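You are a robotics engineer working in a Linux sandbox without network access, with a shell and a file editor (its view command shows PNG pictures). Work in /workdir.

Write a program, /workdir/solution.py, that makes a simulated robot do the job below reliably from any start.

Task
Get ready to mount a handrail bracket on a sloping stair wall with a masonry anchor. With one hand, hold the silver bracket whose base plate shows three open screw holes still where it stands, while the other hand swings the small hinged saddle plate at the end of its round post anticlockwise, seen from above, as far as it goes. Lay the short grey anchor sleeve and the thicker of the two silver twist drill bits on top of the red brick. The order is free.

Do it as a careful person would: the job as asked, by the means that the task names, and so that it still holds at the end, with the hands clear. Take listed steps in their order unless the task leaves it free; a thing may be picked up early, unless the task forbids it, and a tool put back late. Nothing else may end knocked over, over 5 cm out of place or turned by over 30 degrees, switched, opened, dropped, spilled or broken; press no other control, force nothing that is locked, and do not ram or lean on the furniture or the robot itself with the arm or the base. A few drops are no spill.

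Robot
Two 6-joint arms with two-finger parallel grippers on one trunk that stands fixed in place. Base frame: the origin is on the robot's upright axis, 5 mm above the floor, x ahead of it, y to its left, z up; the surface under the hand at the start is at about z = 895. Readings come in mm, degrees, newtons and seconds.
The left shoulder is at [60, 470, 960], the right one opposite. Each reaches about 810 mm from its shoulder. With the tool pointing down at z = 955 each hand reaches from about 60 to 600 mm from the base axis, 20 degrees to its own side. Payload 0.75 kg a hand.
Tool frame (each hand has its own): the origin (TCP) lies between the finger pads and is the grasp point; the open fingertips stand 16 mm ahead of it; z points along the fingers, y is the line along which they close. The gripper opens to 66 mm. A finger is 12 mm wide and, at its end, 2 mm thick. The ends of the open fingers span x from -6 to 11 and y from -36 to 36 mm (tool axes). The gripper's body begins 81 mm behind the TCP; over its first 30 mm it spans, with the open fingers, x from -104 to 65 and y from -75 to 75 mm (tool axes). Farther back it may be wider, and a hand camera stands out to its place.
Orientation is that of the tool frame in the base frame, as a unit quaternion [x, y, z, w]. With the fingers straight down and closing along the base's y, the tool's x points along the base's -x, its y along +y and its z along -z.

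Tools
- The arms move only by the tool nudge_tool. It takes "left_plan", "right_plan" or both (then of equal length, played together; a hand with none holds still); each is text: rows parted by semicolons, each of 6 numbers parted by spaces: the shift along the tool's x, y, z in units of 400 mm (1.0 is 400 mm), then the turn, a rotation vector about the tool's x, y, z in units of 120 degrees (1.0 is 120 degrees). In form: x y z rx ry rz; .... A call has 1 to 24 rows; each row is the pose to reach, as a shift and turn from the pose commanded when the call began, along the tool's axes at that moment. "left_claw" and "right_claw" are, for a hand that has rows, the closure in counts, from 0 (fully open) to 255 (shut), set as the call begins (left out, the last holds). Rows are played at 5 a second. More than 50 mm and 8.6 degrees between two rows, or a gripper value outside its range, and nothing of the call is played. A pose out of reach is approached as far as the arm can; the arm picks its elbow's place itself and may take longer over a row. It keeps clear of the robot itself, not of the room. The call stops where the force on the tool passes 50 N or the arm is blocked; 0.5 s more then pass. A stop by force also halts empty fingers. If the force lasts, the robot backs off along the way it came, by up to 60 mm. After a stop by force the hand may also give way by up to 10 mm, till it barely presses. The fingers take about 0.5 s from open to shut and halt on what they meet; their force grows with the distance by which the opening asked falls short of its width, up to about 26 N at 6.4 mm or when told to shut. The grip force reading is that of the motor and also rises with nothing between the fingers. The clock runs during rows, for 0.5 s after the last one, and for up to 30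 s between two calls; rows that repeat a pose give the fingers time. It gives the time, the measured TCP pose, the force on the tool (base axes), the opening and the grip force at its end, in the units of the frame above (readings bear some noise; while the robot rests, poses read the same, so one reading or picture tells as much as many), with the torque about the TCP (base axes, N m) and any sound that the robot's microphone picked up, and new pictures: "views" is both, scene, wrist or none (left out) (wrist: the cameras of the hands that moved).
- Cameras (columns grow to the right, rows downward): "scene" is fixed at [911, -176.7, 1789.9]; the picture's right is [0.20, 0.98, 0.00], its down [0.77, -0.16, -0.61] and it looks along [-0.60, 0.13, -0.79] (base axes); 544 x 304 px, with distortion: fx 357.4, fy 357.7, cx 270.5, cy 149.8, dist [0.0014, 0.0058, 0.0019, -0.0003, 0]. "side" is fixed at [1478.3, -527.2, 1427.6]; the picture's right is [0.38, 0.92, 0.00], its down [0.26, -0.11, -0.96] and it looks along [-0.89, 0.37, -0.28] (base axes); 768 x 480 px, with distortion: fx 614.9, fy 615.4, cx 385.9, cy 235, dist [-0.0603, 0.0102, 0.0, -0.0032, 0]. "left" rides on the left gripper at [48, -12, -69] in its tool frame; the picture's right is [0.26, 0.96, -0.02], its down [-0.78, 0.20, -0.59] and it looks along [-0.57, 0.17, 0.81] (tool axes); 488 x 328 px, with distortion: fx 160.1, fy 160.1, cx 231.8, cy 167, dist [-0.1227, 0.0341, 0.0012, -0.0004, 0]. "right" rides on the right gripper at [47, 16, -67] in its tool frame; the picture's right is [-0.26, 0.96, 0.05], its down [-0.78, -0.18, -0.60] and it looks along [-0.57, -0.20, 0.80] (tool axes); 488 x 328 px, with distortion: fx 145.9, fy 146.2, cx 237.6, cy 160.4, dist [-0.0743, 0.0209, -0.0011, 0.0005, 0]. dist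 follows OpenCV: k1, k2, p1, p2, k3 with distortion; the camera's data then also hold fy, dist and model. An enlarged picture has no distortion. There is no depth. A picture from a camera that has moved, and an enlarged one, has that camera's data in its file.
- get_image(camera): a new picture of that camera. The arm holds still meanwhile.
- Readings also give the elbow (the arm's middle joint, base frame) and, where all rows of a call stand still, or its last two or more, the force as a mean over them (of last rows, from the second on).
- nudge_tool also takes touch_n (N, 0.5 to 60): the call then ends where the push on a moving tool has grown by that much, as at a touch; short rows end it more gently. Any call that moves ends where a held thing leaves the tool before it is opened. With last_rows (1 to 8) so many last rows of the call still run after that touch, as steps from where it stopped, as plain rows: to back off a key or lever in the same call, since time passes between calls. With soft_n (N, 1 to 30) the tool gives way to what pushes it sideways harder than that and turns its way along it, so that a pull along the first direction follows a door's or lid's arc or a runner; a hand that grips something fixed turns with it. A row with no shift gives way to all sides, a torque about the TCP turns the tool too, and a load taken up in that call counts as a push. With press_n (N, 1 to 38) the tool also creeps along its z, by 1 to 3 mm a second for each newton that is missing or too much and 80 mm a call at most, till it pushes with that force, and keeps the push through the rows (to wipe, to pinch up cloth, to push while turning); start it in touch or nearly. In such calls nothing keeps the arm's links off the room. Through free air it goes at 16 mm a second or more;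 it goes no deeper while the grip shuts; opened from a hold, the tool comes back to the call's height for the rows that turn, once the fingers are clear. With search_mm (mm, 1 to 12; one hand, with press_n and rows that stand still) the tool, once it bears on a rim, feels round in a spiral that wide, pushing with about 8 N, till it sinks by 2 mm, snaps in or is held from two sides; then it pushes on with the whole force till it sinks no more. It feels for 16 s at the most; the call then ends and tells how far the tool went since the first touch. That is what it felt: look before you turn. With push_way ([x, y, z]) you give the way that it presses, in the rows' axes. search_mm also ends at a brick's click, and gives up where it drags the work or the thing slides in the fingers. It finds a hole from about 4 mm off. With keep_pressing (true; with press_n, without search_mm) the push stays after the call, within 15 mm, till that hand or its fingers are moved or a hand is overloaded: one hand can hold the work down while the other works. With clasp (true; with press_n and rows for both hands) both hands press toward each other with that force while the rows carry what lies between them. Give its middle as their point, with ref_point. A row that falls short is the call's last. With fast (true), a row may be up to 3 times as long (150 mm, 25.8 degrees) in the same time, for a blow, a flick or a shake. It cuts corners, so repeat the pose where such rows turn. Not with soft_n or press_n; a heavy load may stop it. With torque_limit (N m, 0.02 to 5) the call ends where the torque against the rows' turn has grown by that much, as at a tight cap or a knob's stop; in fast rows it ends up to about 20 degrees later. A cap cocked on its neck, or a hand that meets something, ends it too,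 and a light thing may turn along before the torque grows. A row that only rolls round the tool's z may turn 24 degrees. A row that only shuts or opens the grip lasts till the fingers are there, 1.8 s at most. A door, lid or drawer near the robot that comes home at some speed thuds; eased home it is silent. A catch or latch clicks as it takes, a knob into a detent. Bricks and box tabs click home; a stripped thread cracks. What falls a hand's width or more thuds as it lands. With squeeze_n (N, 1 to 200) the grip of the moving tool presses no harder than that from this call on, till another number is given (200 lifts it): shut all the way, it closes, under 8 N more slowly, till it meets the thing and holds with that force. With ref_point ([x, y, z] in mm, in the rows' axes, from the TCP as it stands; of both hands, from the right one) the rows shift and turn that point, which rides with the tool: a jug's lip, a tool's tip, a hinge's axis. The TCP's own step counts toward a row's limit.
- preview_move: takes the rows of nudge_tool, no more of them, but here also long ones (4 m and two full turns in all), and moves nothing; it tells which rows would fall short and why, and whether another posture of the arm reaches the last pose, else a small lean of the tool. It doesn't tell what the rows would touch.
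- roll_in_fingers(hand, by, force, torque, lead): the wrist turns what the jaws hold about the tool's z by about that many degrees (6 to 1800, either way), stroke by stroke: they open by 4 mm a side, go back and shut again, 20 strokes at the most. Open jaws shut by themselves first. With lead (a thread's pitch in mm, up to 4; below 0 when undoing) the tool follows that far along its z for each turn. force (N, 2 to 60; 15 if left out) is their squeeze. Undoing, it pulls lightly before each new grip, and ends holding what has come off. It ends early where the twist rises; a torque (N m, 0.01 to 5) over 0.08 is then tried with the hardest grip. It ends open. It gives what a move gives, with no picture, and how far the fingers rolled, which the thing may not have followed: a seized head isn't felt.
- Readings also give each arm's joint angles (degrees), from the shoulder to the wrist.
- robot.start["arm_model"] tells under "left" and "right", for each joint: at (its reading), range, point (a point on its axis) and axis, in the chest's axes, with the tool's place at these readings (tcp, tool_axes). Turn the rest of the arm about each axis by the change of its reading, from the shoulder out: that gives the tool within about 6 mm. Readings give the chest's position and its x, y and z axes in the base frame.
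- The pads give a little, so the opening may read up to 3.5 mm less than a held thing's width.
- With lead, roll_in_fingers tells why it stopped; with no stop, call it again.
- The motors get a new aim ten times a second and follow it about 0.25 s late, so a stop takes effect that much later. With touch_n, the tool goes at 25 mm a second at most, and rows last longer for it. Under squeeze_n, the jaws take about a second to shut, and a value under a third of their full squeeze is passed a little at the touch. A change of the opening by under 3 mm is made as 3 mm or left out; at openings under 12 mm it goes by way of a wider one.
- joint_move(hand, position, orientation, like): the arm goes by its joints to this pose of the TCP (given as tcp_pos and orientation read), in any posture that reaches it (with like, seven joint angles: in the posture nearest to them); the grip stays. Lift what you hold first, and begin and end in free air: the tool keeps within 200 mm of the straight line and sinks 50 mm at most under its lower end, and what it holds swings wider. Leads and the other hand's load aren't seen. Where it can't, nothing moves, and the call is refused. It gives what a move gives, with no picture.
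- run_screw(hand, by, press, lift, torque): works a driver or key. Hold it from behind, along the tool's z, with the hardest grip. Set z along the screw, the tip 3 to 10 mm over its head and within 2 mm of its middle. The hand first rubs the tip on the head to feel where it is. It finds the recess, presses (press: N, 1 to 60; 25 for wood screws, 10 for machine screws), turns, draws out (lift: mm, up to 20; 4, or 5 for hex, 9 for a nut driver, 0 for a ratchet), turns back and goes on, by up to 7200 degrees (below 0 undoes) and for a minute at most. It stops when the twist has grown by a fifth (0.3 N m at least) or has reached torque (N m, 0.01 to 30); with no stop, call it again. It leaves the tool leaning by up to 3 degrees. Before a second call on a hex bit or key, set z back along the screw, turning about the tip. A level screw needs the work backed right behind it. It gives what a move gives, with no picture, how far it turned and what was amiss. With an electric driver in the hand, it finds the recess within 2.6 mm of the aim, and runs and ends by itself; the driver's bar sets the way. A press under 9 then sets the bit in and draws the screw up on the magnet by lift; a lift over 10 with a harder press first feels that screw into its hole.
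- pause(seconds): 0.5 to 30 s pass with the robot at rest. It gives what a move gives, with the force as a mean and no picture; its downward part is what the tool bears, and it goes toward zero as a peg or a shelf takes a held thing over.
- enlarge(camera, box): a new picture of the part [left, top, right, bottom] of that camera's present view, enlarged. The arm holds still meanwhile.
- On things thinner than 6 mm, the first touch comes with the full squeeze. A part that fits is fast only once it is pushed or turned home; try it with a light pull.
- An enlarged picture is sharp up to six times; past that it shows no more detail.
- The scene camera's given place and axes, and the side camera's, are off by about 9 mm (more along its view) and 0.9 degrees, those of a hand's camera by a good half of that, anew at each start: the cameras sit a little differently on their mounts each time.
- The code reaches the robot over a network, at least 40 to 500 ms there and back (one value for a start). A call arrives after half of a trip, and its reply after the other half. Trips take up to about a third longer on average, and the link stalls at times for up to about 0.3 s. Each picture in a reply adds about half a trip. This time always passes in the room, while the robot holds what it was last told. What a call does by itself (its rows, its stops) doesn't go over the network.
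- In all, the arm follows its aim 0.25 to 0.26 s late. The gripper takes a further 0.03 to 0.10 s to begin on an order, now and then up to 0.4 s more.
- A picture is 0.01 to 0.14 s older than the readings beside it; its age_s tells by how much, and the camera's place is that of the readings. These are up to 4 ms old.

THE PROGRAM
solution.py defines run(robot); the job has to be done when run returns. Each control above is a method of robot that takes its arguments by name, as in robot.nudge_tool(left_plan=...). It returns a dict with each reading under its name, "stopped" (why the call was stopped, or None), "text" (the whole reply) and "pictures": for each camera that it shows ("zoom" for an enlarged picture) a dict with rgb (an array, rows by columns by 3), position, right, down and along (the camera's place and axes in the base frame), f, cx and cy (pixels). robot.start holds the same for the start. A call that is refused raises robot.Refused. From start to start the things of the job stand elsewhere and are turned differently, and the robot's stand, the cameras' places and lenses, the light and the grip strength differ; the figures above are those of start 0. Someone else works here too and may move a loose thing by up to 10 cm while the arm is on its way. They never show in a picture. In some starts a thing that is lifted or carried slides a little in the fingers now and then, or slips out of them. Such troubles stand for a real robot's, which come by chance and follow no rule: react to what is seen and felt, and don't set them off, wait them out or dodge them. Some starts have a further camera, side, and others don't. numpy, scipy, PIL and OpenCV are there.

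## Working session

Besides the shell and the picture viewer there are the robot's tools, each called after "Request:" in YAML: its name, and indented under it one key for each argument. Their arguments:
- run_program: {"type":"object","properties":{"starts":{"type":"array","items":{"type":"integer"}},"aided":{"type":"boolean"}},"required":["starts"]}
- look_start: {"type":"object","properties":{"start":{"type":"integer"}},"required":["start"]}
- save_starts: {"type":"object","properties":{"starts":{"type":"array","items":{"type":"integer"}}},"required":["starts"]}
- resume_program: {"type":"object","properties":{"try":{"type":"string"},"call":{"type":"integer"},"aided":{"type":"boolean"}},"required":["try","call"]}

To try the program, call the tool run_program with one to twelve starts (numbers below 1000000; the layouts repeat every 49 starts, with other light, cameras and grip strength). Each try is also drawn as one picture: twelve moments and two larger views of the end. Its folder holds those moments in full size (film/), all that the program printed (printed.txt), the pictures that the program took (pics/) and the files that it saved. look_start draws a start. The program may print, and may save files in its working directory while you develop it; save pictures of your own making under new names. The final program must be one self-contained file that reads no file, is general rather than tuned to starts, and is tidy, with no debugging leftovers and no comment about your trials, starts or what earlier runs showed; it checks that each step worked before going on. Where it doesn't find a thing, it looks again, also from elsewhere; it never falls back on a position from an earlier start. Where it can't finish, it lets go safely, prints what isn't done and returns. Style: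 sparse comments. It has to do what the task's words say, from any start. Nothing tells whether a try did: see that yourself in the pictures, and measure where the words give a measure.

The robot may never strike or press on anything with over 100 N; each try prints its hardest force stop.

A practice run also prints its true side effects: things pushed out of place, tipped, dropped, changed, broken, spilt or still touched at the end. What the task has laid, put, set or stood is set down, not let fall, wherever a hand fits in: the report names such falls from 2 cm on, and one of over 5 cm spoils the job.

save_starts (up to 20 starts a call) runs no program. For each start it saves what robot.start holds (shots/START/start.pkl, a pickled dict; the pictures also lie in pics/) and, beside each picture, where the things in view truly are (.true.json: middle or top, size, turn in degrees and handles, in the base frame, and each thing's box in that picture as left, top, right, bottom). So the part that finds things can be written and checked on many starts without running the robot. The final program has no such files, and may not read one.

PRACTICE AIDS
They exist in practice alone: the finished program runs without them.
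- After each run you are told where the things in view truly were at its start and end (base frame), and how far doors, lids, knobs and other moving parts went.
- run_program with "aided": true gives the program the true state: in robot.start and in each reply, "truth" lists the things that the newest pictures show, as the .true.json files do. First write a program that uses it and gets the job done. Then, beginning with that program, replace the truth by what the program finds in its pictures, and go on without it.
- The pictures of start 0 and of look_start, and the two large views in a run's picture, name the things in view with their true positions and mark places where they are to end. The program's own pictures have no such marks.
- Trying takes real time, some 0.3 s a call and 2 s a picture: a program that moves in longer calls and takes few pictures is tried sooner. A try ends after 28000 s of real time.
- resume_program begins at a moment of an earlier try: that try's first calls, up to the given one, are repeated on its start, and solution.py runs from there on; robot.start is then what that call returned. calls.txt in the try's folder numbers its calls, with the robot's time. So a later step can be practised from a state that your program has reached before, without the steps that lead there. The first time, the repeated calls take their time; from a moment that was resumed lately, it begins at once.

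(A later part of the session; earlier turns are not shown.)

```bash
cd /workdir && cat p4_plan.py; cat p1_geo.py
```

```text
# Plans: hand poses in the frame of the thing that they work on

POST_GRIP = np.array([3.0, 0, 3])
RIM, RIM_OPENING = np.array([4.2, 0, 8.5]), 28
OVERTURN = 11.0


def attitude(course, lean, tilt=0.0):
    """Fingers down and camera ahead, leant forward, tilted sideways and set on a course."""
    return about_z(course) @ turn(tilt * X) @ about_y(-lean) @ DOWN


def backed(pose, distance, rise=0.0):
    return pose.moved(rise * Z - distance * pose.axes[:, 2])


def crowding(gap, least, ample):
    return np.inf if gap < least else 2 * max(0.0, (ample - gap) / (ample - least)) ** 2


def lowest(pose):
    return pose(skin_of(HAND_BODY))[:, 2].min()


def cheapest(options, further):
    """The (cost, choice) option that is cheapest with its further cost added, which is slow to reckon."""
    lead = np.inf, None
    for cost, choice in sorted(options, key=lambda option: option[0]):
        if cost >= lead[0]:
            break
        lead = min(lead, (cost + further(choice), choice), key=lambda option: option[0])
    return lead


def chosen(options, further, excuse):
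    _, choice = cheapest(options, further)
    if choice is None:
        raise Hopeless(excuse)
    return choice


def holds(arm, bracket, hindrance):
    """Grips on the post, far enough ahead of the upright that no fingertip pries at it."""
    for facing, lean, tilt in product((1, -1), range(-12, 61, 12), range(-66, 67, 6)):
        spot = BRACKET.pivot * Z + (11 + 10 / np.cos(np.radians(lean)) + abs(tilt) / 20) * X
        hold = Pose.putting(POST_GRIP, spot, attitude(90 - 90 * facing, facing * lean, tilt))
        pose = bracket @ hold
        cost = 3 * arm.linkage.strain(backed(pose, 50, 45), backed(pose, 30, 20), pose)
        if cost < np.inf:
            cost += (min(facing * lean, 0) / 28) ** 2 + (tilt / 45) ** 2 + ((lean - 40) / 50) ** 2 + crowding(lowest(hold), 15, 50)
            yield cost + hindrance(pose, FULL_OPENING), hold


@dataclass
class Twist:
    """A pinch on the faces of the saddle's upper rim. Shutting the jaws brings the saddle round to the first angle."""
    pinch: Pose
    first: float

    def at(self, angle):
        return BRACKET.saddle(max(angle, self.first)) @ self.pinch

    def sweep(self, count):
        return [self.at(angle) for angle in np.linspace(self.first, BRACKET.stop + OVERTURN, count)]


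def twists(arm, bracket, hindrance):
    for facing, lean, tilt, ahead in product((1, -1), range(-35, 66, 10), (20, 30, 40), (0, 12, 24)):
        axes = attitude(90 * facing, lean, facing * tilt)
        twist = Twist(Pose.putting(TIP, RIM + 5 * abs(axes[1, 2]) * about_y(35)[:, 2], axes), bracket.angle + ahead)
        poses = [bracket.pose @ pose for pose in twist.sweep(5)]
        cost = 3 * arm.linkage.strain(backed(poses[0], 45, 25), *poses, backed(poses[-1], 32, 10))
        if cost < np.inf and twist.first <= max(bracket.angle, BRACKET.stop):
            cost += ((tilt - 27) / 16) ** 2 + ((lean - 20) / 50) ** 2 + ahead / 24 + crowding(lowest(twist.at(0)), 15, 50)
            yield cost + max(hindrance(pose, RIM_OPENING) for pose in poses[::4]), twist


def plan_swing(arms, bracket, hindrance):
    """Holder, hold, turner and twist."""
    def between(choice):
        _, hold, _, twist = choice
        cost = 0
        for pose in twist.sweep(2):
            cost += crowding(clearance(hold, HAND_BODY, pose, HAND_BODY), 15, 45)
            cost += crowding(clearance(hold, hand_solids(16), pose, hand_solids(RIM_OPENING)), 6, 16) if cost < np.inf else 0
        return cost

    options = [(a + b, (holder, hold, turner, twist)) for holder, turner in (arms, arms[::-1]) for (a, hold), (b, twist)
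               in product(holds(holder, bracket.pose, hindrance), twists(turner, bracket, hindrance))]
    return chosen(options, between, 'it is not within reach of both hands')


@lru_cache(maxsize=None)
def pinch(course, lean, tilt):
    """The hand on a rod that lies along the course at the origin, its fingertips down on the surface."""
    axes = attitude(course, lean, tilt)
    return Pose.putting(TIP, 5 * abs(axes[2, 0]) * Z, axes)


def plan_laying(arm, rod, lean, brick, taken):
    """The cost of laying a rod on the brick, clear of the rods on it, and the hand's pose for that."""
    def hand_at(x, y, course, tilt):
        return pinch(course, lean, tilt).moved([x, y, BRICK.height])

    def further(choice):
        hand = hand_at(*choice)
        cost = 3 * arm.linkage.strain((brick @ hand).moved(20 * Z))
        if cost < np.inf:
            spot = Pose((*choice[:2], BRICK.height), about_z(choice[2]))
            for other in taken:
                cost += crowding(clearance(spot, rod.solids, *other), 14, 38)
                cost += crowding(clearance(hand, fingers(18), *other), 5, 18)
        return cost

    options = []
    for x, y, course, tilt in product(range(-80, 81, 20), range(-33, 34, 11), range(0, 360, 20), range(-45, 46, 15)):
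        ends = np.abs([x, y]) + rod.radius * np.abs(about_z(course)[:2, 0])
        overhang = max(0, *(ends - [92, 40]))
        options.append(((x / 45) ** 2 + (y / 20) ** 2 + (tilt / 24) ** 2 + (overhang / 12) ** 2, (x, y, course, tilt)))
    cost, choice = cheapest(options, further)
    return cost, choice and hand_at(*choice)


def plan_pick(arms, rod, place, brick, hindrance, taken):
    """Arm, lean and pinch; the lean has to suit the laying too, since the rod must come down level."""
    @lru_cache(maxsize=None)
    def laying(arm, lean):
        return plan_laying(arm, rod, lean, brick, taken)[0]

    def further(choice):
        arm, lean, hand = choice
        return hindrance(place @ hand, rod.width + 9) + laying(arm, lean)

    options = []
    for arm, course, lean, tilt in product(arms, (0, 180), range(-32, 33, 8), range(-30, 31, 10)):
        hand = pinch(course, lean, tilt)
        cost = 3 * arm.linkage.strain(backed(place @ hand, 60, 40), place @ hand, backed(place @ hand, 0, 90))
        options.append((cost + (lean / 26) ** 2 + (tilt / 14) ** 2 + crowding(lowest(hand), 14, 30), (arm, lean, hand)))
    return chosen(options, further, f'no hand can take the {rod.name} to the brick')


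"""Swing the handrail bracket's saddle to its stop, then lay the anchor sleeve and the thick bit on the brick.

Lengths are in mm, angles in degrees. Things are found by fitting their outlines to the edges in a picture.
"""
from collections import Counter
from contextlib import suppress
from copy import copy
from dataclasses import dataclass, replace
from functools import lru_cache
from itertools import chain, product

import cv2
import numpy as np
from scipy.spatial import ConvexHull
from scipy.spatial.transform import Rotation

X, Y, Z = np.eye(3)


class Trouble(Exception):
    pass


class Hopeless(Trouble):
    pass


# Geometry

def turn(vector):
    return Rotation.from_rotvec(vector, degrees=True).as_matrix()


def turn_of(matrix):
    return Rotation.from_matrix(matrix).as_rotvec(degrees=True)


def about_z(angle):
    c, s = np.cos(np.radians(angle)), np.sin(np.radians(angle))
    return np.array([[c, -s, 0], [s, c, 0], [0, 0, 1]])


def about_y(angle):
    c, s = np.cos(np.radians(angle)), np.sin(np.radians(angle))
    return np.array([[c, 0, s], [0, 1, 0], [-s, 0, c]])


def heading(v):
    return np.degrees(np.arctan2(v[1], v[0]))


def size(v):
    return float(np.linalg.norm(v))


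def unit(v):
    return v / np.maximum(np.linalg.norm(v, axis=-1, keepdims=True), 1e-9)


class Pose:
    def __init__(self, place=(0, 0, 0), axes=np.eye(3)):
        self.place, self.axes = np.array(place, float), axes

    @staticmethod
    def putting(point, place, axes):
        """The pose with these axes that has its own point at place."""
        return Pose(place - axes @ point, axes)

    def __call__(self, points):
        return np.asarray(points) @ self.axes.T + self.place

    def __matmul__(self, other):
        return Pose(self(other.place), self.axes @ other.axes)

    def local(self, points):
        return (points - self.place) @ self.axes

    def inverse(self):
        return Pose(-self.place @ self.axes, self.axes.T)

    def moved(self, shift):
        return Pose(self.place + shift, self.axes)

    def swung(self, angle):
        return Pose(self.place, about_z(angle) @ self.axes)

    def level(self):
        return Pose(self.place, about_z(heading(self.axes[:, 0])))


class Solid:
    """The convex hull of some corners."""

    def __init__(self, corners):
        self.corners = np.array(corners, float)
        hull = ConvexHull(self.corners)
        self.planes = np.unique(hull.equations.round(5), axis=0)
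        blends = np.array([b for b in product(range(5), repeat=3) if sum(b) == 4]) / 4
        self.skin = np.unique((blends @ self.corners[hull.simplices]).reshape(-1, 3).round(1), axis=0)

    def heights(self, points):
        return points @ self.planes[:, :3].T + self.planes[:, 3]

    def gap(self, points):
        return self.heights(points).max(-1).min()

    def hides(self, points, eye, margin=0.0):
        start = self.heights(points) - margin
        rise = self.heights(eye) - margin - start
        crossing = -start / np.where(rise == 0, 1e-9, rise)
        entry = np.where(rise < 0, crossing, 0).max(-1)
        leave = np.where(rise >= 0, crossing, 1).min(-1)
        return np.maximum(entry, 0) < np.minimum(leave, 1)


def box(xs, ys, zs):
    return Solid(list(product(xs, ys, zs)))


def line(a, b, count):
    a, b = np.array(a, float), np.array(b, float)
    return a + np.outer((np.arange(count) + 0.5) / count, b - a), np.tile(unit(b - a), (count, 1))


def arc(centre, first, second, angles):
    c, s = np.cos(np.radians(angles))[:, None], np.sin(np.radians(angles))[:, None]
    return centre + c * first + s * second, unit(c * second - s * first)


def join(curves):
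    """Points, tangents and part names of (name, curve) pairs."""
    return (np.vstack([c[0] for _, c in curves]), np.vstack([c[1] for _, c in curves]),
            np.concatenate([[name] * len(c[0]) for name, c in curves]))


def cylinder_outline(centre, length, radius, eye, count):
    """The outline of a cylinder that lies along x."""
    across = (eye - centre) * [0, 1, 1]
    front = unit(across)
    flank = np.cross(front, X)
    ahead = min(radius / max(size(across), 1e-6), 0.9)
    curves = []
    for s in (-1, 1):
        rim = centre + radius * (ahead * front + s * np.sqrt(1 - ahead ** 2) * flank)
        curves.append(('side', line(rim - (length / 2 - 1) * X, rim + (length / 2 - 1) * X, count)))
    for s in (-1, 1):
        facing = s * (eye - centre)[0] > length / 2
        bulge = -front if facing else front
        curves.append(('end', arc(centre + s * length / 2 * X, 0.9 * radius * bulge, 0.9 * radius * flank,
                                  np.linspace(-45, 45, 4))))
    return curves


# The hand, in its tool frame

FULL_OPENING = 66.0
TIP = np.array([3.2, 0, 16])
LENS = np.array([49, 0, -67])
DOWN = np.diag([1.0, -1, -1])
HAND_BODY = [box((-38, 38), (-76, 76), (-118, -81)), box((-45, 45), (-45, 45), (-235, -118)),
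             box((-112, -38), (-30, 30), (-155, -81)), box((30, 68), (-32, 32), (-105, -55))]


@lru_cache(maxsize=None)
def fingers(opening):
    sections = [(16, (-1.8, 8.2), (0, 1.2)), (-36, (-20, 19), (4.5, 24)), (-81, (-20, 19), (4.5, 24))]
    return [Solid([(x, s * (opening / 2 + y), z) for z, xs, ys in sections for x in xs for y in ys])
            for s in (-1, 1)]


def hand_solids(opening):
    return fingers(round(opening)) + HAND_BODY


def skin_of(solids):
    return np.vstack([solid.skin for solid in solids])


def clearance(pose, solids, other_pose, others):
    theirs = pose.local(other_pose(skin_of(others)))
    ours = other_pose.local(pose(skin_of(solids)))
    return min([solid.gap(theirs) for solid in solids] + [other.gap(ours) for other in others])
```

```bash
cd /workdir && cat p2_see.py
```

```text
# Pictures

class View:
    def __init__(self, picture, shift=0.0, blockers=(), cast=1):
        self.rgb = (picture['rgb'] / cast).astype(np.float32)
        self.eye = np.array(picture['position']) + shift
        self.axes = np.column_stack([picture['right'], picture['down'], picture['along']])
        self.focal = picture['f']
        self.centre = np.array([picture['cx'], picture['cy']])
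        self.bend = picture.get('dist', [0, 0])[:2]
        self.shape = np.array(self.rgb.shape[1::-1])
        self.blockers = list(blockers)
        grey = self.rgb.mean(2)
        white = np.maximum(np.median(self.rgb[grey >= np.percentile(grey, 75)], axis=0), 40)
        self.cast = white / white.mean()
        self.paint(grey * 200 / white.mean())

    def paint(self, grey):
        self.grey = blurred(grey.astype(np.float32), 0.8)
        self.slope = np.dstack([cv2.Sobel(self.grey, -1, 1, 0), cv2.Sobel(self.grey, -1, 0, 1)]) / 8
        self.plain = morphed((np.abs(self.slope).sum(2) < 3).astype(np.uint8), cv2.MORPH_ERODE, 41)
        self.fields = {}

    def repainted(self, grey):
        other = copy(self)
        other.paint(grey)
        return other

    def project(self, points):
        local = (points - self.eye) @ self.axes
        flat = local[..., :2] / np.maximum(local[..., 2:], 1.0)
        if any(self.bend):
            r2 = np.minimum((flat ** 2).sum(-1, keepdims=True), 4)
            flat = flat * (1 + self.bend[0] * r2 + self.bend[1] * r2 ** 2)
        return flat * self.focal + self.centre

    def on_level(self, pixels, height):
        rays = np.dstack([(pixels - self.centre) / self.focal, np.ones(pixels.shape[:2])]) @ self.axes.T
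        return self.eye + rays * (height - self.eye[2]) / np.minimum(rays[..., 2:], -0.01)

    def scale(self, point):
        return self.focal / max((point - self.eye) @ self.axes[:, 2], 30)

    def normals(self, points, tangents):
        along = unit(self.project(points + 0.1 * tangents) - self.project(points))
        return along[:, ::-1] * [-1, 1]

    def shows(self, points):
        pixels = self.project(points)
        shown = ((pixels > 1) & (pixels < self.shape - 2)).all(-1)
        for pose, solids, margin in self.blockers:
            local, eye = pose.local(points), pose.local(self.eye)
            for solid in solids:
                shown &= ~solid.hides(local, eye, margin)
        return shown

    def field(self, blur):
        """Edge directions as doubled angles, of length near 1 where an edge is clear."""
        step = max(round(3 * np.log2(blur)), -1)
        if step not in self.fields:
            blur = 2 ** (step / 3)
            gx, gy = cv2.split(self.slope)
            a, b, energy = (blurred(m, blur) for m in (gx * gx - gy * gy, 2 * gx * gy, gx * gx + gy * gy))
            self.fields[step] = np.dstack([a, b]) / (energy + 9 / max(blur, 1) ** 0.5)[..., None]
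        return self.fields[step]

    def agreement(self, points, tangents, shifts, blur):
        """How well an edge runs along each outline point, for each shift of the outline: -1 to 1."""
        nx, ny = self.normals(points, tangents).T
        seen = sample(self.field(blur * self.scale(points.mean(0))), self.project(points + shifts[:, None]))
        return seen[..., 0] * (nx * nx - ny * ny) + seen[..., 1] * 2 * nx * ny

    def snap(self, points, tangents, reach):
        """The nearest strong edge across each outline point: pixels, normals and weights."""
        reach = max(reach * self.scale(points.mean(0)), 2)
        pixels, normals = self.project(points), self.normals(points, tangents)
        steps = np.linspace(-reach, reach, 41)
        slope = sample(self.slope, pixels[:, None] + normals[:, None] * steps[:, None])
        across = np.abs((slope * normals[:, None]).sum(-1))
        strength = np.maximum(3 * across - 2 * np.linalg.norm(slope, axis=-1), 0)
        peaks = np.zeros_like(strength)
        peaks[:, 1:-1] = strength[:, 1:-1] * (across[:, 1:-1] >= np.maximum(across[:, 2:], across[:, :-2]))
        best = (np.sqrt(peaks) * np.exp(-0.6 * (steps / reach) ** 2)).argmax(1)
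        weights = np.clip(peaks[np.arange(len(best)), best] / 4 - 0.25, 0, 1)
        return pixels + normals * steps[best, None], normals, weights


def sample(image, pixels):
    pixels = np.clip(pixels, -10, 10000).astype(np.float32)
    parts = np.array_split(pixels, len(pixels) // 30000 + 1)
    return np.concatenate([cv2.remap(image, part, None, cv2.INTER_LINEAR) for part in parts])


def blurred(image, radius):
    return cv2.GaussianBlur(image, (0, 0), radius)


def morphed(image, operation, diameter):
    return cv2.morphologyEx(image, operation, cv2.getStructuringElement(cv2.MORPH_ELLIPSE, (diameter, diameter)))


def ramp(value, none, full):
    return np.clip((value - none) / (full - none), 0, 1)


def redness(rgb):
    r, g, b = cv2.split(blurred(rgb, 1))
    return ramp((r - np.maximum(g, b)) / (r + 15), 0.14, 0.28)


@dataclass
class Sighting:
    pose: Pose
    angle: float = 0.0
    score: float = 0.0
    on_red: bool = False


def best(sightings):
    return max(sightings, key=lambda sighting: sighting.score)


class Shape:
    """A thing whose outline can be found in a view. Its origin is on the surface under its middle."""
    name = ''
    middle = np.zeros(3)
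    radius = 0.0
    solids = ()
    bulky = True
    symmetry = 360
    grain = 3.0
    detail = 1.0
    tries = 4
    least_score = 0.5

    def outline(self, eye, angle):
        raise NotImplementedError

    def bent(self, points, parts, angle):
        return points

    def hinged(self, view, sighting):
        return sighting

    def likeness(self, view, sighting):
        return 1.0

    def shown_outline(self, view, sighting):
        points, tangents, parts = self.outline(sighting.pose.local(view.eye), sighting.angle)
        shown = view.shows(sighting.pose(points))
        return points[shown], tangents[shown], parts[shown], shown.mean()

    def proposals(self, view, guess, reach, swing, rises):
        cells = int(np.ceil(reach * 5 / size(guess.pose.place - view.eye)))
        half = reach / cells
        ticks = np.linspace(-half, half, int(2 * half / self.grain) + 2)
        shifts = np.array(list(product(ticks, ticks, rises)))
        swing = min(swing, self.symmetry / 2)
        yaws = np.linspace(-swing, swing, 2 * int(np.radians(swing) * self.radius / self.grain / 1.6 + 0.5) + 1)
        found = []
        centres = (2 * np.arange(cells) + 1) * half - reach
        for dx, dy in product(centres, centres):
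            centre = guess.pose.moved([dx, dy, 0])
            likely = shifts[self.likely(view, centre(self.middle) + shifts)]
            found += [self.best_shifted(view, replace(guess, pose=centre.swung(yaw)), likely) for yaw in yaws if len(likely)]
        kept = []
        ends = np.array([X, -X]) * self.radius
        for one in sorted(found, key=lambda s: -s.score):
            if all(size(one.pose(ends) - other.pose(ends)) > 4 * self.grain for other in kept):
                kept.append(one)
            if len(kept) == self.tries * min(cells, 3):
                break
        return kept

    def likely(self, view, middles):
        pixels = view.project(middles)
        return ((pixels > -50) & (pixels < view.shape + 50)).all(1) & (sample(view.plain, pixels[:, None])[:, 0] < 1)

    def best_shifted(self, view, sighting, shifts):
        scores = self.rough_scores(view, sighting, shifts)
        return replace(sighting, pose=sighting.pose.moved(shifts[scores.argmax()]), score=scores.max())

    def rough_scores(self, view, sighting, shifts):
        pose = sighting.pose
        points, tangents, _ = self.outline(pose.local(view.eye), sighting.angle)
        return view.agreement(pose(points[::2]), tangents[::2] @ pose.axes.T, shifts, 0.45 * self.grain).mean(1)

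    def refine(self, view, sighting, prior, spread):
        """Gauss-Newton fit of pose and angle; spread tells how far each may be from the prior."""
        for reach in np.array([2, 1.3, 0.8, 0.5, 0.4]) * self.grain:
            points, tangents, parts, _ = self.shown_outline(view, sighting)
            if len(points) < 16:
                return replace(sighting, score=0.0)
            pose = sighting.pose
            scale = view.scale(pose(self.middle))
            pixels, normals, weights = view.snap(pose(points), tangents @ pose.axes.T, reach)
            noise = (0.3 * scale + 0.4) * np.sqrt(len(points) / 30)
            offset = np.r_[pose(self.middle) - prior.pose(self.middle), turn_of(pose.axes @ prior.pose.axes.T),
                           sighting.angle - prior.angle]

            def changed(x):
                return Pose.putting(self.middle, pose(self.middle) + x[:3], turn(x[3:6]) @ pose.axes)

            def misses(x):
                return ((view.project(changed(x)(self.bent(points, parts, x[6]))) - pixels) * normals).sum(1)

            x = np.zeros(7)
            miss = misses(x)
            slopes = np.column_stack([misses(d) - miss for d in 0.1 * np.eye(7)]) / 0.1
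            firm = 1 / np.square(spread)
            for _ in range(6):
                trust = weights / (1 + ((miss + slopes @ x) / max(0.3 * reach * scale, 0.7)) ** 2) / noise ** 2
                x = -np.linalg.solve((slopes.T * trust) @ slopes + np.diag(firm), slopes.T @ (trust * miss) + firm * offset)
            sighting = Sighting(changed(x), sighting.angle + x[6])
        return self.judged(view, sighting)

    def agreement(self, view, sighting):
        points, tangents, parts, share = self.shown_outline(view, sighting)
        if len(points) < 16:
            return np.zeros(len(points)), parts, 0.0
        pose = sighting.pose
        return view.agreement(pose(points), tangents @ pose.axes.T, np.zeros((1, 3)), 0.15 * self.grain)[0], parts, share

    def judged(self, view, sighting):
        agreement, _, share = self.agreement(view, sighting)
        return replace(sighting, score=share and agreement.mean() * self.likeness(view, sighting) * min(1, share / 0.5))

    def confirms(self, view, sighting):
        return sighting.score > self.least_score

    def find(self, view, guess, reach, swing, height):
        """The best sighting within reach and swing of the guess, given the doubt in its height."""
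        def fit(start):
            prior = replace(start, pose=start.pose.moved((guess.pose.place - start.pose.place) * Z))
            fitted = self.refine(view, start, prior, np.array([100, 100, height, 3, 3, 400, 30]))
            return replace(fitted, score=fitted.score * (1 - 0.1 * size(fitted.pose.place - guess.pose.place) / max(reach, 60)))

        rises = height * np.arange(-2, 3) if height > 5 else (0,)
        seen = best([fit(fit(one)) for one in [guess] + self.proposals(view, guess, reach, swing, rises)])
        nudges = np.vstack([view.axes.T, -view.axes.T]) * self.grain
        seen = best([seen] + [fit(replace(seen, pose=seen.pose.moved(nudge))) for nudge in nudges])
        return best([seen, fit(self.hinged(view, seen))])


class Fingertips(Shape):
    name = 'fingertips'
    middle = TIP
    radius = 45
    grain = 1.2

    def outline(self, eye, angle):
        curves = []
        for s in (-1, 1):
            edges = [((7.2, 0, 16), (-0.8, 0, 16), 8), ((-2.15, 0.09, 15), (-9.5, 2, -6), 14),
                     ((8.4, 1.45, 15), (11.8, 8.95, -2), 14)]
            for a, b, count in edges:
                a, b = ((np.array(p) + Y * FULL_OPENING / 2) * [1, s, 1] for p in (a, b))
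                curves.append(('finger', line(a, b, count)))
        return join(curves)

    def lens_error(self, view, tool):
        """How far the hand's camera is from its stated place, in tool axes, or None."""
        across, along = np.arange(-14, 14.1, 1.0), np.arange(-30, 30.1, 2.0)
        shifts = np.array(list(product(across, across, along))) @ view.axes.T
        guess = self.best_shifted(view, Sighting(tool), shifts)
        seen = self.refine(view, guess, guess, np.array([50, 50, 50, 0.01, 0.01, 0.01, 1]))
        return -tool.local(seen.pose.place) if seen.score > self.least_score else None


class Bracket(Shape):
    """x runs along the post to the saddle; the angle is the saddle's, anticlockwise."""
    name = 'bracket'
    middle = np.array([10.0, 0, 40])
    radius = 70
    pivot = np.array([61.0, 0, 66])
    stop = 40.0
    post = Solid([(x, 8 * np.cos(a), 66 + 8 * np.sin(a)) for x in (-18, 55) for a in np.arange(12) * np.pi / 6])
    upright = box((-17, 6), (-6, 6), (6, 60))
    plate = box((-55, 20.3), (-23.6, 23.6), (0, 6.4))
    hinge = box((55, 65), (-5, 5), (60, 72))
    solids = [post, upright, plate, box((55, 78), (-17, 17), (51, 81))]

    def saddle(self, angle):
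        return Pose(self.pivot, about_z(angle))

    def bent(self, points, parts, angle):
        return np.where((parts == 'saddle')[:, None], self.saddle(angle)(points - self.pivot), points)

    def hinged(self, view, sighting):
        return best([self.judged(view, replace(sighting, angle=angle)) for angle in np.linspace(-self.stop, self.stop, 17)])

    def outline(self, eye, angle):
        curves = cylinder_outline(np.array([18.5, 0, 66]), 73, 8, eye, 20)
        for s in (-1, 1):
            z = 6.4 * (s * eye[1] < 23.6)
            curves.append(('plate', line((-50, s * 23.6, z), (15.3, s * 23.6, z), 16)))
        for x, far in ((-55, eye[0] > -55), (20.3, eye[0] < 20.3)):
            curves.append(('plate', line((x, -18.6, 6.4 * far), (x, 18.6, 6.4 * far), 12)))
        for x, y in ((7.7, 16.2), (7.7, -16.2), (-43.3, 0)):
            curves.append(('hole', arc(np.array([x, y, 6.4]), 6.1 * X, 6.1 * Y, np.arange(0, 360, 36))))
        saddle = self.saddle(angle)
        for s in (-1, 1):
            for points, tangents in (line((9.5, -12.5, s * 14.8), (9.5, 12.5, s * 14.8), 12),
                                     arc(np.array([24, s * 13.3, 0]), -20.7 * X, 20.7 * Z, np.linspace(-40, 40, 8))):
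                curves.append(('saddle', (saddle(points), tangents @ saddle.axes.T)))
        points, tangents, parts = join(curves)
        lifted = points + 3 * unit(eye - points)
        hidden = np.any([solid.hides(lifted, eye, -0.7) for solid in (self.post, self.upright, self.hinge)], axis=0)
        ray = saddle.local(lifted[:, None] + unit(eye - points)[:, None] * np.arange(0, 130, 1.5)[:, None])
        on_sheet = np.abs(np.hypot(ray[..., 0] - 24, ray[..., 2]) - 20.7) < 1
        hidden |= (on_sheet & (np.abs(ray[..., 1]) < 12.5) & (ray[..., 0] < 9)).any(1)
        return points[~hidden], tangents[~hidden], parts[~hidden]

    def confirms(self, view, sighting):
        """Only the bare bracket shows its screw holes."""
        agreement, parts, _ = self.agreement(view, sighting)
        return super().confirms(view, sighting) and agreement[parts == 'hole'].sum() > 0.25 * max(sum(parts == 'hole'), 8)


class Brick(Shape):
    name = 'brick'
    height = 65.0
    middle = np.array([0, 0, 40.0])
    radius = 125
    solids = [box((-107, 107), (-51, 51), (0, height))]
    symmetry = 180
    grain = 6.0
    detail = 0.5

    def outline(self, eye, angle):
        half = np.array([106.5, 50, self.height / 2])
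        centre = half * Z
        curves = []
        for k, a, b in product(range(3), (-1, 1), (-1, 1)):
            along, first, second = np.roll(np.eye(3), -k, 0) * [[1], [a], [b]]
            facing = [(eye - centre - n * half) @ n > 0 for n in (first, second)]
            if facing[0] != facing[1]:
                middle, reach = centre + (first + second) * half, along * (half - 4)
                curves.append(('edge', line(middle - reach, middle + reach, int(half[k] / 3.5))))
        return join(curves)

    def likely(self, view, middles):
        return (sample(view.grey, view.project(middles[:, None]))[:, 0] > 100) | ~view.shows(middles)

    def rough_scores(self, view, sighting, shifts):
        points = sighting.pose(self.outline(sighting.pose.local(view.eye), 0)[0][::2])
        inner = points + 0.15 * (points.mean(0) - points)
        filled = sample(view.grey, view.project(inner + shifts[:, None])).mean(1) / 200
        return super().rough_scores(view, sighting, shifts) + 0.5 * filled

    def likeness(self, view, sighting):
        top = sighting.pose(list(product(np.linspace(-95, 95, 12), np.linspace(-40, 40, 6), [self.height])))
        top = top[view.shows(top)]
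        if len(top) < 10:
            return 0.0
        return min(1, sample(view.grey, view.project(top)[None]).mean() / 170)

    def find(self, view, *args):
        return super().find(view.repainted(200 * redness(view.rgb)), *args)


class Chart:
    """A view redrawn to scale on a level plane, with the patches of fine streaks that bare metal shows."""
    pitch = 0.4

    def __init__(self, view, centre, radius):
        self.eye, self.corner = view.eye, centre - [radius, radius, 0]
        ticks = self.pitch * np.arange(5 * int(2 * radius / self.pitch / 5))
        grid = self.corner + np.dstack(np.meshgrid(ticks, ticks, 0))
        pixels = view.project(grid)
        shown = view.shows(grid[2::5, 2::5]).repeat(5, 0).repeat(5, 1)
        self.shown = morphed(shown.astype(np.uint8), cv2.MORPH_ERODE, 7)
        self.rgb = sample(view.rgb, pixels)
        self.grey = np.log(sample(view.grey, pixels) + 30)
        self.red = redness(self.rgb)
        self.gleams = morphed(self.grey, cv2.MORPH_TOPHAT, 9)
        self.amid_red = morphed((self.red > 0.5).astype(np.uint8), cv2.MORPH_BLACKHAT, 35).astype(np.float32)
        contrasts = (morphed(self.grey, cv2.MORPH_CLOSE, n) - morphed(self.grey, cv2.MORPH_OPEN, n) for n in (9, 15))
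        self.streaks = [np.maximum(contrast * (1 - self.red), 0.3 * self.amid_red) * self.shown for contrast in contrasts]

    def at(self, image, points):
        return sample(image, (points - self.corner)[..., :2] / self.pitch)

    def patches(self, least, most):
        for streaks, level in product(self.streaks, np.geomspace(0.025, 0.25, 7)):
            mask = morphed(morphed((streaks > level).astype(np.uint8), cv2.MORPH_CLOSE, 5), cv2.MORPH_OPEN, 7)
            _, labels, stats, _ = cv2.connectedComponentsWithStats(mask)
            for label, (x, y, width, height, count) in enumerate(stats):
                if label and least < count * self.pitch ** 2 < most:
                    rows, columns = np.nonzero(labels[y:y + height, x:x + width] == label)
                    yield self.corner + self.pitch * np.column_stack([columns + x, rows + y, 0 * rows])

    def strips(self, length, width):
        """The straight strips that make up the patches; things that touch share a patch."""
        normals = arc(0 * X, X, Y, np.arange(0, 180, 3))[0]
        for patch in self.patches(0.4 * length * width, 2 * length * width + 1500):
            rest = np.ones(len(patch), bool)
            while rest.sum() * self.pitch ** 2 > 0.35 * length * width:
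                offsets = (patch - patch.mean(0)) @ normals.T
                offsets -= offsets.min() - 10
                counts = [np.bincount(row.astype(int), minlength=int(offsets.max()) + 10) for row in offsets[rest][::3].T]
                votes = cv2.GaussianBlur(np.float32(counts), (21, 1), width / 3)
                angle, offset = np.unravel_index(votes.argmax(), votes.shape)
                inside = np.abs(offsets[:, angle] - offset - 0.5) < width / 2 + 1.5
                rest &= ~inside
                yield patch[inside]


class Rod:
    """A round thing of grey metal that lies along x. Its origin is on the surface under its middle."""
    bulky = False
    symmetry = 180
    detail = 2.8
    least_score = 0.25

    def __init__(self, name, length, width, taper):
        self.name, self.length, self.width, self.taper = name, length, width, taper
        self.middle, self.radius = Z * width / 2, length / 2
        self.core, self.flanks = np.linspace(-0.3, 0.3, 9) * width, np.array([-1, 1]) * (width / 2 + 5)
        self.solids = [box((-length / 2, length / 2), (-width / 2, width / 2), (0, width))]

    def measured(self, chart, strip, height):
        """A strip as a sighting of this rod, scored by its length, its width and its look."""
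        def probe(image, xs, ys):
            return chart.at(image, frame(np.dstack(np.meshgrid(xs, ys * slant, 0))))

        frame = Pose(strip.mean(0), about_z(heading(np.linalg.eigh(np.cov(strip[:, :2].T))[1][:, 1])))
        eye, along = frame.local(chart.eye), frame.local(strip)[:, 0]
        slant = np.hypot(1, eye[1] / eye[2])
        ends = np.array([along.min(), along.max()])
        beyond = ends[:, None] + np.outer([-1, 1], [2.5, 4, 5.5])
        ends += [1, -1] * (0.5 + 0.4 * (self.width - self.taper) * np.abs(eye[0] - ends) / eye[2])
        excess = np.ptp(ends) / self.length - 1
        if abs(excess) > 0.55:
            return Sighting(frame)

        xs, ys = np.arange(ends[0] + 2, ends[1] - 2, chart.pitch), np.arange(-10, 10, chart.pitch)
        on_red = probe(chart.red, xs, self.flanks).mean() > 0.55
        band = self.band(chart, probe, xs, ys, on_red) + 1e-6
        frame = frame.moved(frame.axes[:, 1] * np.average(ys, weights=band) * slant)

        free = np.array([probe(chart.shown, stretch, self.core).all() for stretch in beyond])
        if free.all() or excess > 0:
            doubt = np.hypot(height / eye[2], 0.02 + 0.8 / self.length) * (1 + on_red)
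            middle, length_fit = ends.mean(), np.exp(-(excess / doubt) ** 2 / 10)
        else:
            middle = (ends + [self.radius, -self.radius])[free.argmax()]
            length_fit = 0.5 * free.any() * ramp(excess, -0.6, -0.2)
        width_fit = ramp(abs(band.sum() * chart.pitch - self.width - 0.4 + 1.2 * on_red) - self.taper, 2.8, 1.6)
        strength = np.median(probe(chart.streaks[1], xs, self.core)) + 1e-6
        runs_on = max(probe(chart.streaks[1], stretch, self.core).mean(0).min() for stretch in beyond) / strength
        look = 1 if on_red else self.look(chart, probe, xs, strength)
        score = length_fit * width_fit * ramp(runs_on, 0.4, 0.15) * look
        return Sighting(Pose(frame(middle * X) - self.middle, frame.axes), score=score, on_red=on_red)

    @staticmethod
    def band(chart, probe, xs, ys, on_red):
        """Where the metal is across a strip; unlike its shadow, it varies lengthwise."""
        if on_red:
            return ramp(probe(chart.amid_red, xs, ys).mean(1), 0.3, 0.5)
        changes = np.abs(np.gradient(probe(chart.grey, xs, ys), axis=1)) * probe(chart.shown, xs, ys)
        changes = np.minimum(changes, np.percentile(changes, 95)).mean(1)
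        return ramp((changes - changes.min()) / (np.ptp(changes) + 1e-6), 0.3, 0.55)

    def look(self, chart, probe, xs, strength):
        """How much a strip looks like grey, gleaming metal on the plain, light bench: 0 to 1."""
        rim = np.linspace(xs[0] - 9, xs[-1] + 9, 30)
        clear = (probe(chart.shown, rim, self.flanks) > 0) & (probe(chart.red, rim, self.flanks) < 0.2)
        if clear.mean() < 0.3:
            return 0.0
        clutter = np.percentile(probe(chart.streaks[0], rim, self.flanks)[clear], 70) / strength
        dark, light = np.percentile(probe(chart.grey, rim, self.flanks)[clear], [22, 85])
        crosswise, lengthwise = np.abs(np.gradient(probe(chart.grey, xs, np.arange(-7, 8) * chart.pitch))).mean((1, 2))
        grain = crosswise / (lengthwise + 1e-6)
        colour = probe(chart.rgb, xs, self.core).mean((0, 1)) + 1
        gleam = np.percentile(probe(chart.gleams, xs, self.core).max(0), 60)
        shade = probe(chart.grey, xs, self.core).mean() - light
        return np.prod([ramp(grain, 1.5, 2.6), ramp(grain, 11, 8), ramp(strength, 0.05, 0.1), ramp(gleam, 0.02, 0.045),
                        ramp(np.ptp(colour) / colour.mean(), 0.34, 0.22), ramp(shade, -0.6, -0.4),
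                        ramp(clutter, 0.25, 0.12), ramp(light - dark, 0.45, 0.25), ramp(np.exp(light) - 30, 115, 155)])

    def find(self, view, guess, reach, swing, height):
        chart = Chart(view, guess.pose(self.middle), reach + self.radius + 25)
        found = [self.measured(chart, strip, max(height, 9)) for strip in chart.strips(self.length, self.width)]
        yaws = [(heading(one.pose.axes[:, 0] @ guess.pose.axes) + 90) % 180 - 90 for one in found]
        found = [one for one, yaw in zip(found, yaws) if abs(yaw) < swing + 8 and one.score > 0]
        if not found:
            return replace(guess, score=0.0)
        lead = best(found)
        alike = [one for one in found if one.score > 0.8 * lead.score and size(one.pose.place - lead.pose.place) < 12]
        way = sum(one.pose.axes[:, 0] * np.sign(one.pose.axes[:, 0] @ lead.pose.axes[:, 0]) for one in alike)
        way = way if way @ guess.pose.axes[:, 0] >= 0 else -way
        return replace(lead, pose=Pose(np.median([one.pose.place for one in alike], axis=0), about_z(heading(way))))

    def confirms(self, view, sighting):
        return sighting.score > 0.55


FINGERTIPS, BRACKET, BRICK = Fingertips(), Bracket(), Brick()
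SLEEVE, BIT = Rod('anchor sleeve', 38, 9.8, 2), Rod('thick drill bit', 102, 8, 0)
```

```bash
cd /workdir && cat dev.py build.sh only_saddle.py; cat bm.py cl.py pk.py an.sh
```

```text
# ---- dev hooks
import pickle as _pk, time as _time
_T, _LOG, _PIC = {}, [], {}
_NAMES = {'bracket': 'bare handrail bracket', 'brick': 'brick', 'anchor sleeve': 'lead anchor', 'thick drill bit': 'thick masonry bit'}


def _true(name):
    t = _T.get(_NAMES.get(name))
    if not t:
        return None
    if name == 'bracket':
        A = about_z(t['yaw'] + 90)
        s = _T['bracket saddle']
        return Sighting(Pose(np.array(s['pivot']) - A @ BRACKET.pivot, A), s['now'])
    if name == 'brick':
        return Sighting(Pose(t['centre'][:2] + [t['foot_top_z'][0]], about_z(t['yaw'])))
    return Sighting(Pose(np.array(t['centre']) - 4.3 * Z, about_z(t['yaw'] + 90)))


class _Spy:
    def __init__(self, robot):
        self._r, self.start, self.Refused, self.n = robot, robot.start, robot.Refused, 0
        _T.update({t['name']: t for t in robot.start.get('truth') or []})

    def __getattr__(self, name):
        def call(**kw):
            r = getattr(self._r, name)(**kw)
            self.n += 1
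            _T.update({t['name']: t for t in r.get('truth') or []})
            _LOG.append(('call', self.n, name, kw, {k: v for k, v in r.items() if k not in ('pictures', 'text')},
                         [l for l in r['text'].split('\n') if 'reach' in l or 'sound' in l.lower() or 'stop' in l.lower()]))
            return r
        return call


_view_init, _find, _rfind, _run = View.__init__, Shape.find, Rod.find, run


def _init(self, picture, shift=0.0, blockers=(), cast=1):
    _view_init(self, picture, shift, blockers, cast)
    self.source = (dict(picture, cast=cast), shift)


def _keep(view):
    picture, shift = view.source
    return (dict(picture, rgb=cv2.imencode('.png', np.round(picture['rgb']).astype(np.uint8))[1]), shift,
            [(p.place, p.axes, [s.corners for s in ss], m) for p, ss, m in view.blockers])


def _plain(s):
    return s and (s.pose.place, s.pose.axes, s.angle, s.score)


def _logged_find(self, view, guess, *a, **k):
    t0 = _time.time()
    seen = (_find if self.bulky else _rfind)(self, view, guess, *a, **k)
    true = _true(self.name)
    _LOG.append(('find', _SPY.n, self.name, _keep(view), _plain(guess), a, k, _plain(seen), _plain(true), _T.get(_NAMES.get(self.name))))
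    ref = true or guess
    yaw = (heading(seen.pose.axes[:, 0]) - heading(ref.pose.axes[:, 0]) + self.symmetry / 2) % self.symmetry - self.symmetry / 2
    _say('%3d %-7s s%.2f d%s y%.0f a%.0f/%.0f %.1fs' % (_SPY.n, self.name[-7:], seen.score, np.round(seen.pose.place - ref.pose.place).astype(int), yaw, seen.angle, ref.angle, _time.time() - t0))
    return seen


_OUT = []
_print = print


def _say(*a):
    _OUT.append(' '.join(str(x) for x in a))


def print(*a):
    _say(*a)
    if _LOUD:
        _print(*a)


def run(robot):
    global _SPY
    _SPY = _Spy(robot)
    View.__init__, Shape.find, Rod.find = _init, _logged_find, _logged_find
    _LOG.append(('start', {k: v for k, v in robot.start.items() if k != 'pictures'}))
    try:
        _run(_SPY)
    finally:
        _pk.dump(_LOG, open('log.pkl', 'wb'))
        open('dev.txt', 'w').write('\n'.join(_OUT) + '\n')
_LOUD = True


#!/bin/sh
cd /workdir
cat p1_geo.py p2_see.py p3_arm.py p4_plan.py p5_job.py > core.py
cat core.py "$@" > solution.py
python3 -c "import solution"


def _work(self):
    for arm in self.cell.arms:
        arm.calibrate()
    self.clear_away()
    self.attempt(BRACKET)
    return []
Job.work = _work
from lg import *
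for a in sys.argv[1:]:
  for d in sorted(glob.glob('runs/'+a)):
    run=d.split('/')[-1]
    L=load(run); p0=None;out=[];last=None;r=None
    for e in L:
        if e[0]=='call' and 'left_tcp_pos' in e[4]: r=e[4]
        if e[0]!='find' or e[2]!='bracket': continue
        t=sg(e[8]); p0=p0 or t.pose
        g=np.array([15,0,66])
        c=(*(p0.local(t.pose(g))-g).round().astype(int),int(round(heading(t.pose.axes[:,0]@p0.axes))),e[9]['tilt'] if len(e)>9 else -1,int(round(t.angle)))
        if c!=last: out.append('%d:%d,%d,%d y%d t%d a%d'%(e[1],*c)+(' w%.1f/%.1f'%(r['left_gripper_width'],r['right_gripper_width']) if r and max(r['left_gripper_width'],r['right_gripper_width'])<25 else ''))
        last=c
    print(run,' | '.join(out[1:]))
# cl.py RUN a b : calls with openings, forces
from lg import *
np.set_printoptions(precision=0,suppress=True,linewidth=200)
n,s=sys.argv[1].split('.'); L=load('%03d_start%s'%(int(n),s))
I=lambda v:','.join('%d'%round(x) for x in v)
for e in L:
    if e[0]=='call' and int(sys.argv[2])<=e[1]<=int(sys.argv[3]) and e[2]!='enlarge':
        r=e[4]; who=''.join('%s%d%s'%(k[0],e[3][k+'_plan'].count(';')+1,'c%d'%e[3][k+'_claw'] if k+'_claw' in e[3] else '') for k in('left','right') if k+'_plan' in e[3])
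        print(e[1],who,*['| %s w%.1f F%s'%(I(r[k+'_tcp_pos']),r[k+'_gripper_width'],I(r[k+'_wrist_force'])) for k in(sys.argv[4:] or('left','right'))],(r['stopped'] or '')[:30])
# pk.py cols scale run:call,call ... raw zoom pictures of finds
from lg import *
ims=[];lab=[]
for a in sys.argv[3:]:
    r,cs=a.split(':'); n,s=r.split('.'); L=load('%03d_start%s'%(int(n),s)); want=[int(c) for c in cs.split(',')]
    for e in finds(L):
        if e[1] in want: 
            im=cv2.imdecode(e[3][0]['rgb'],1)[...,::-1]; k=min(488/im.shape[1],360/im.shape[0]); ims.append(cv2.resize(im,None,fx=k,fy=k)); lab.append('%s:%d'%(r,e[1]))
montage(ims,int(sys.argv[1]),'v/a.png',float(sys.argv[2]),lab)
for d in runs/$1; do awk '$2=="bracket"{printf "%s %s %s|",$1,substr($3,3),$(NF-1)} /:/{printf "\n%s\n",$0}' $d/dev.txt | cut -c1-900; echo; done
```

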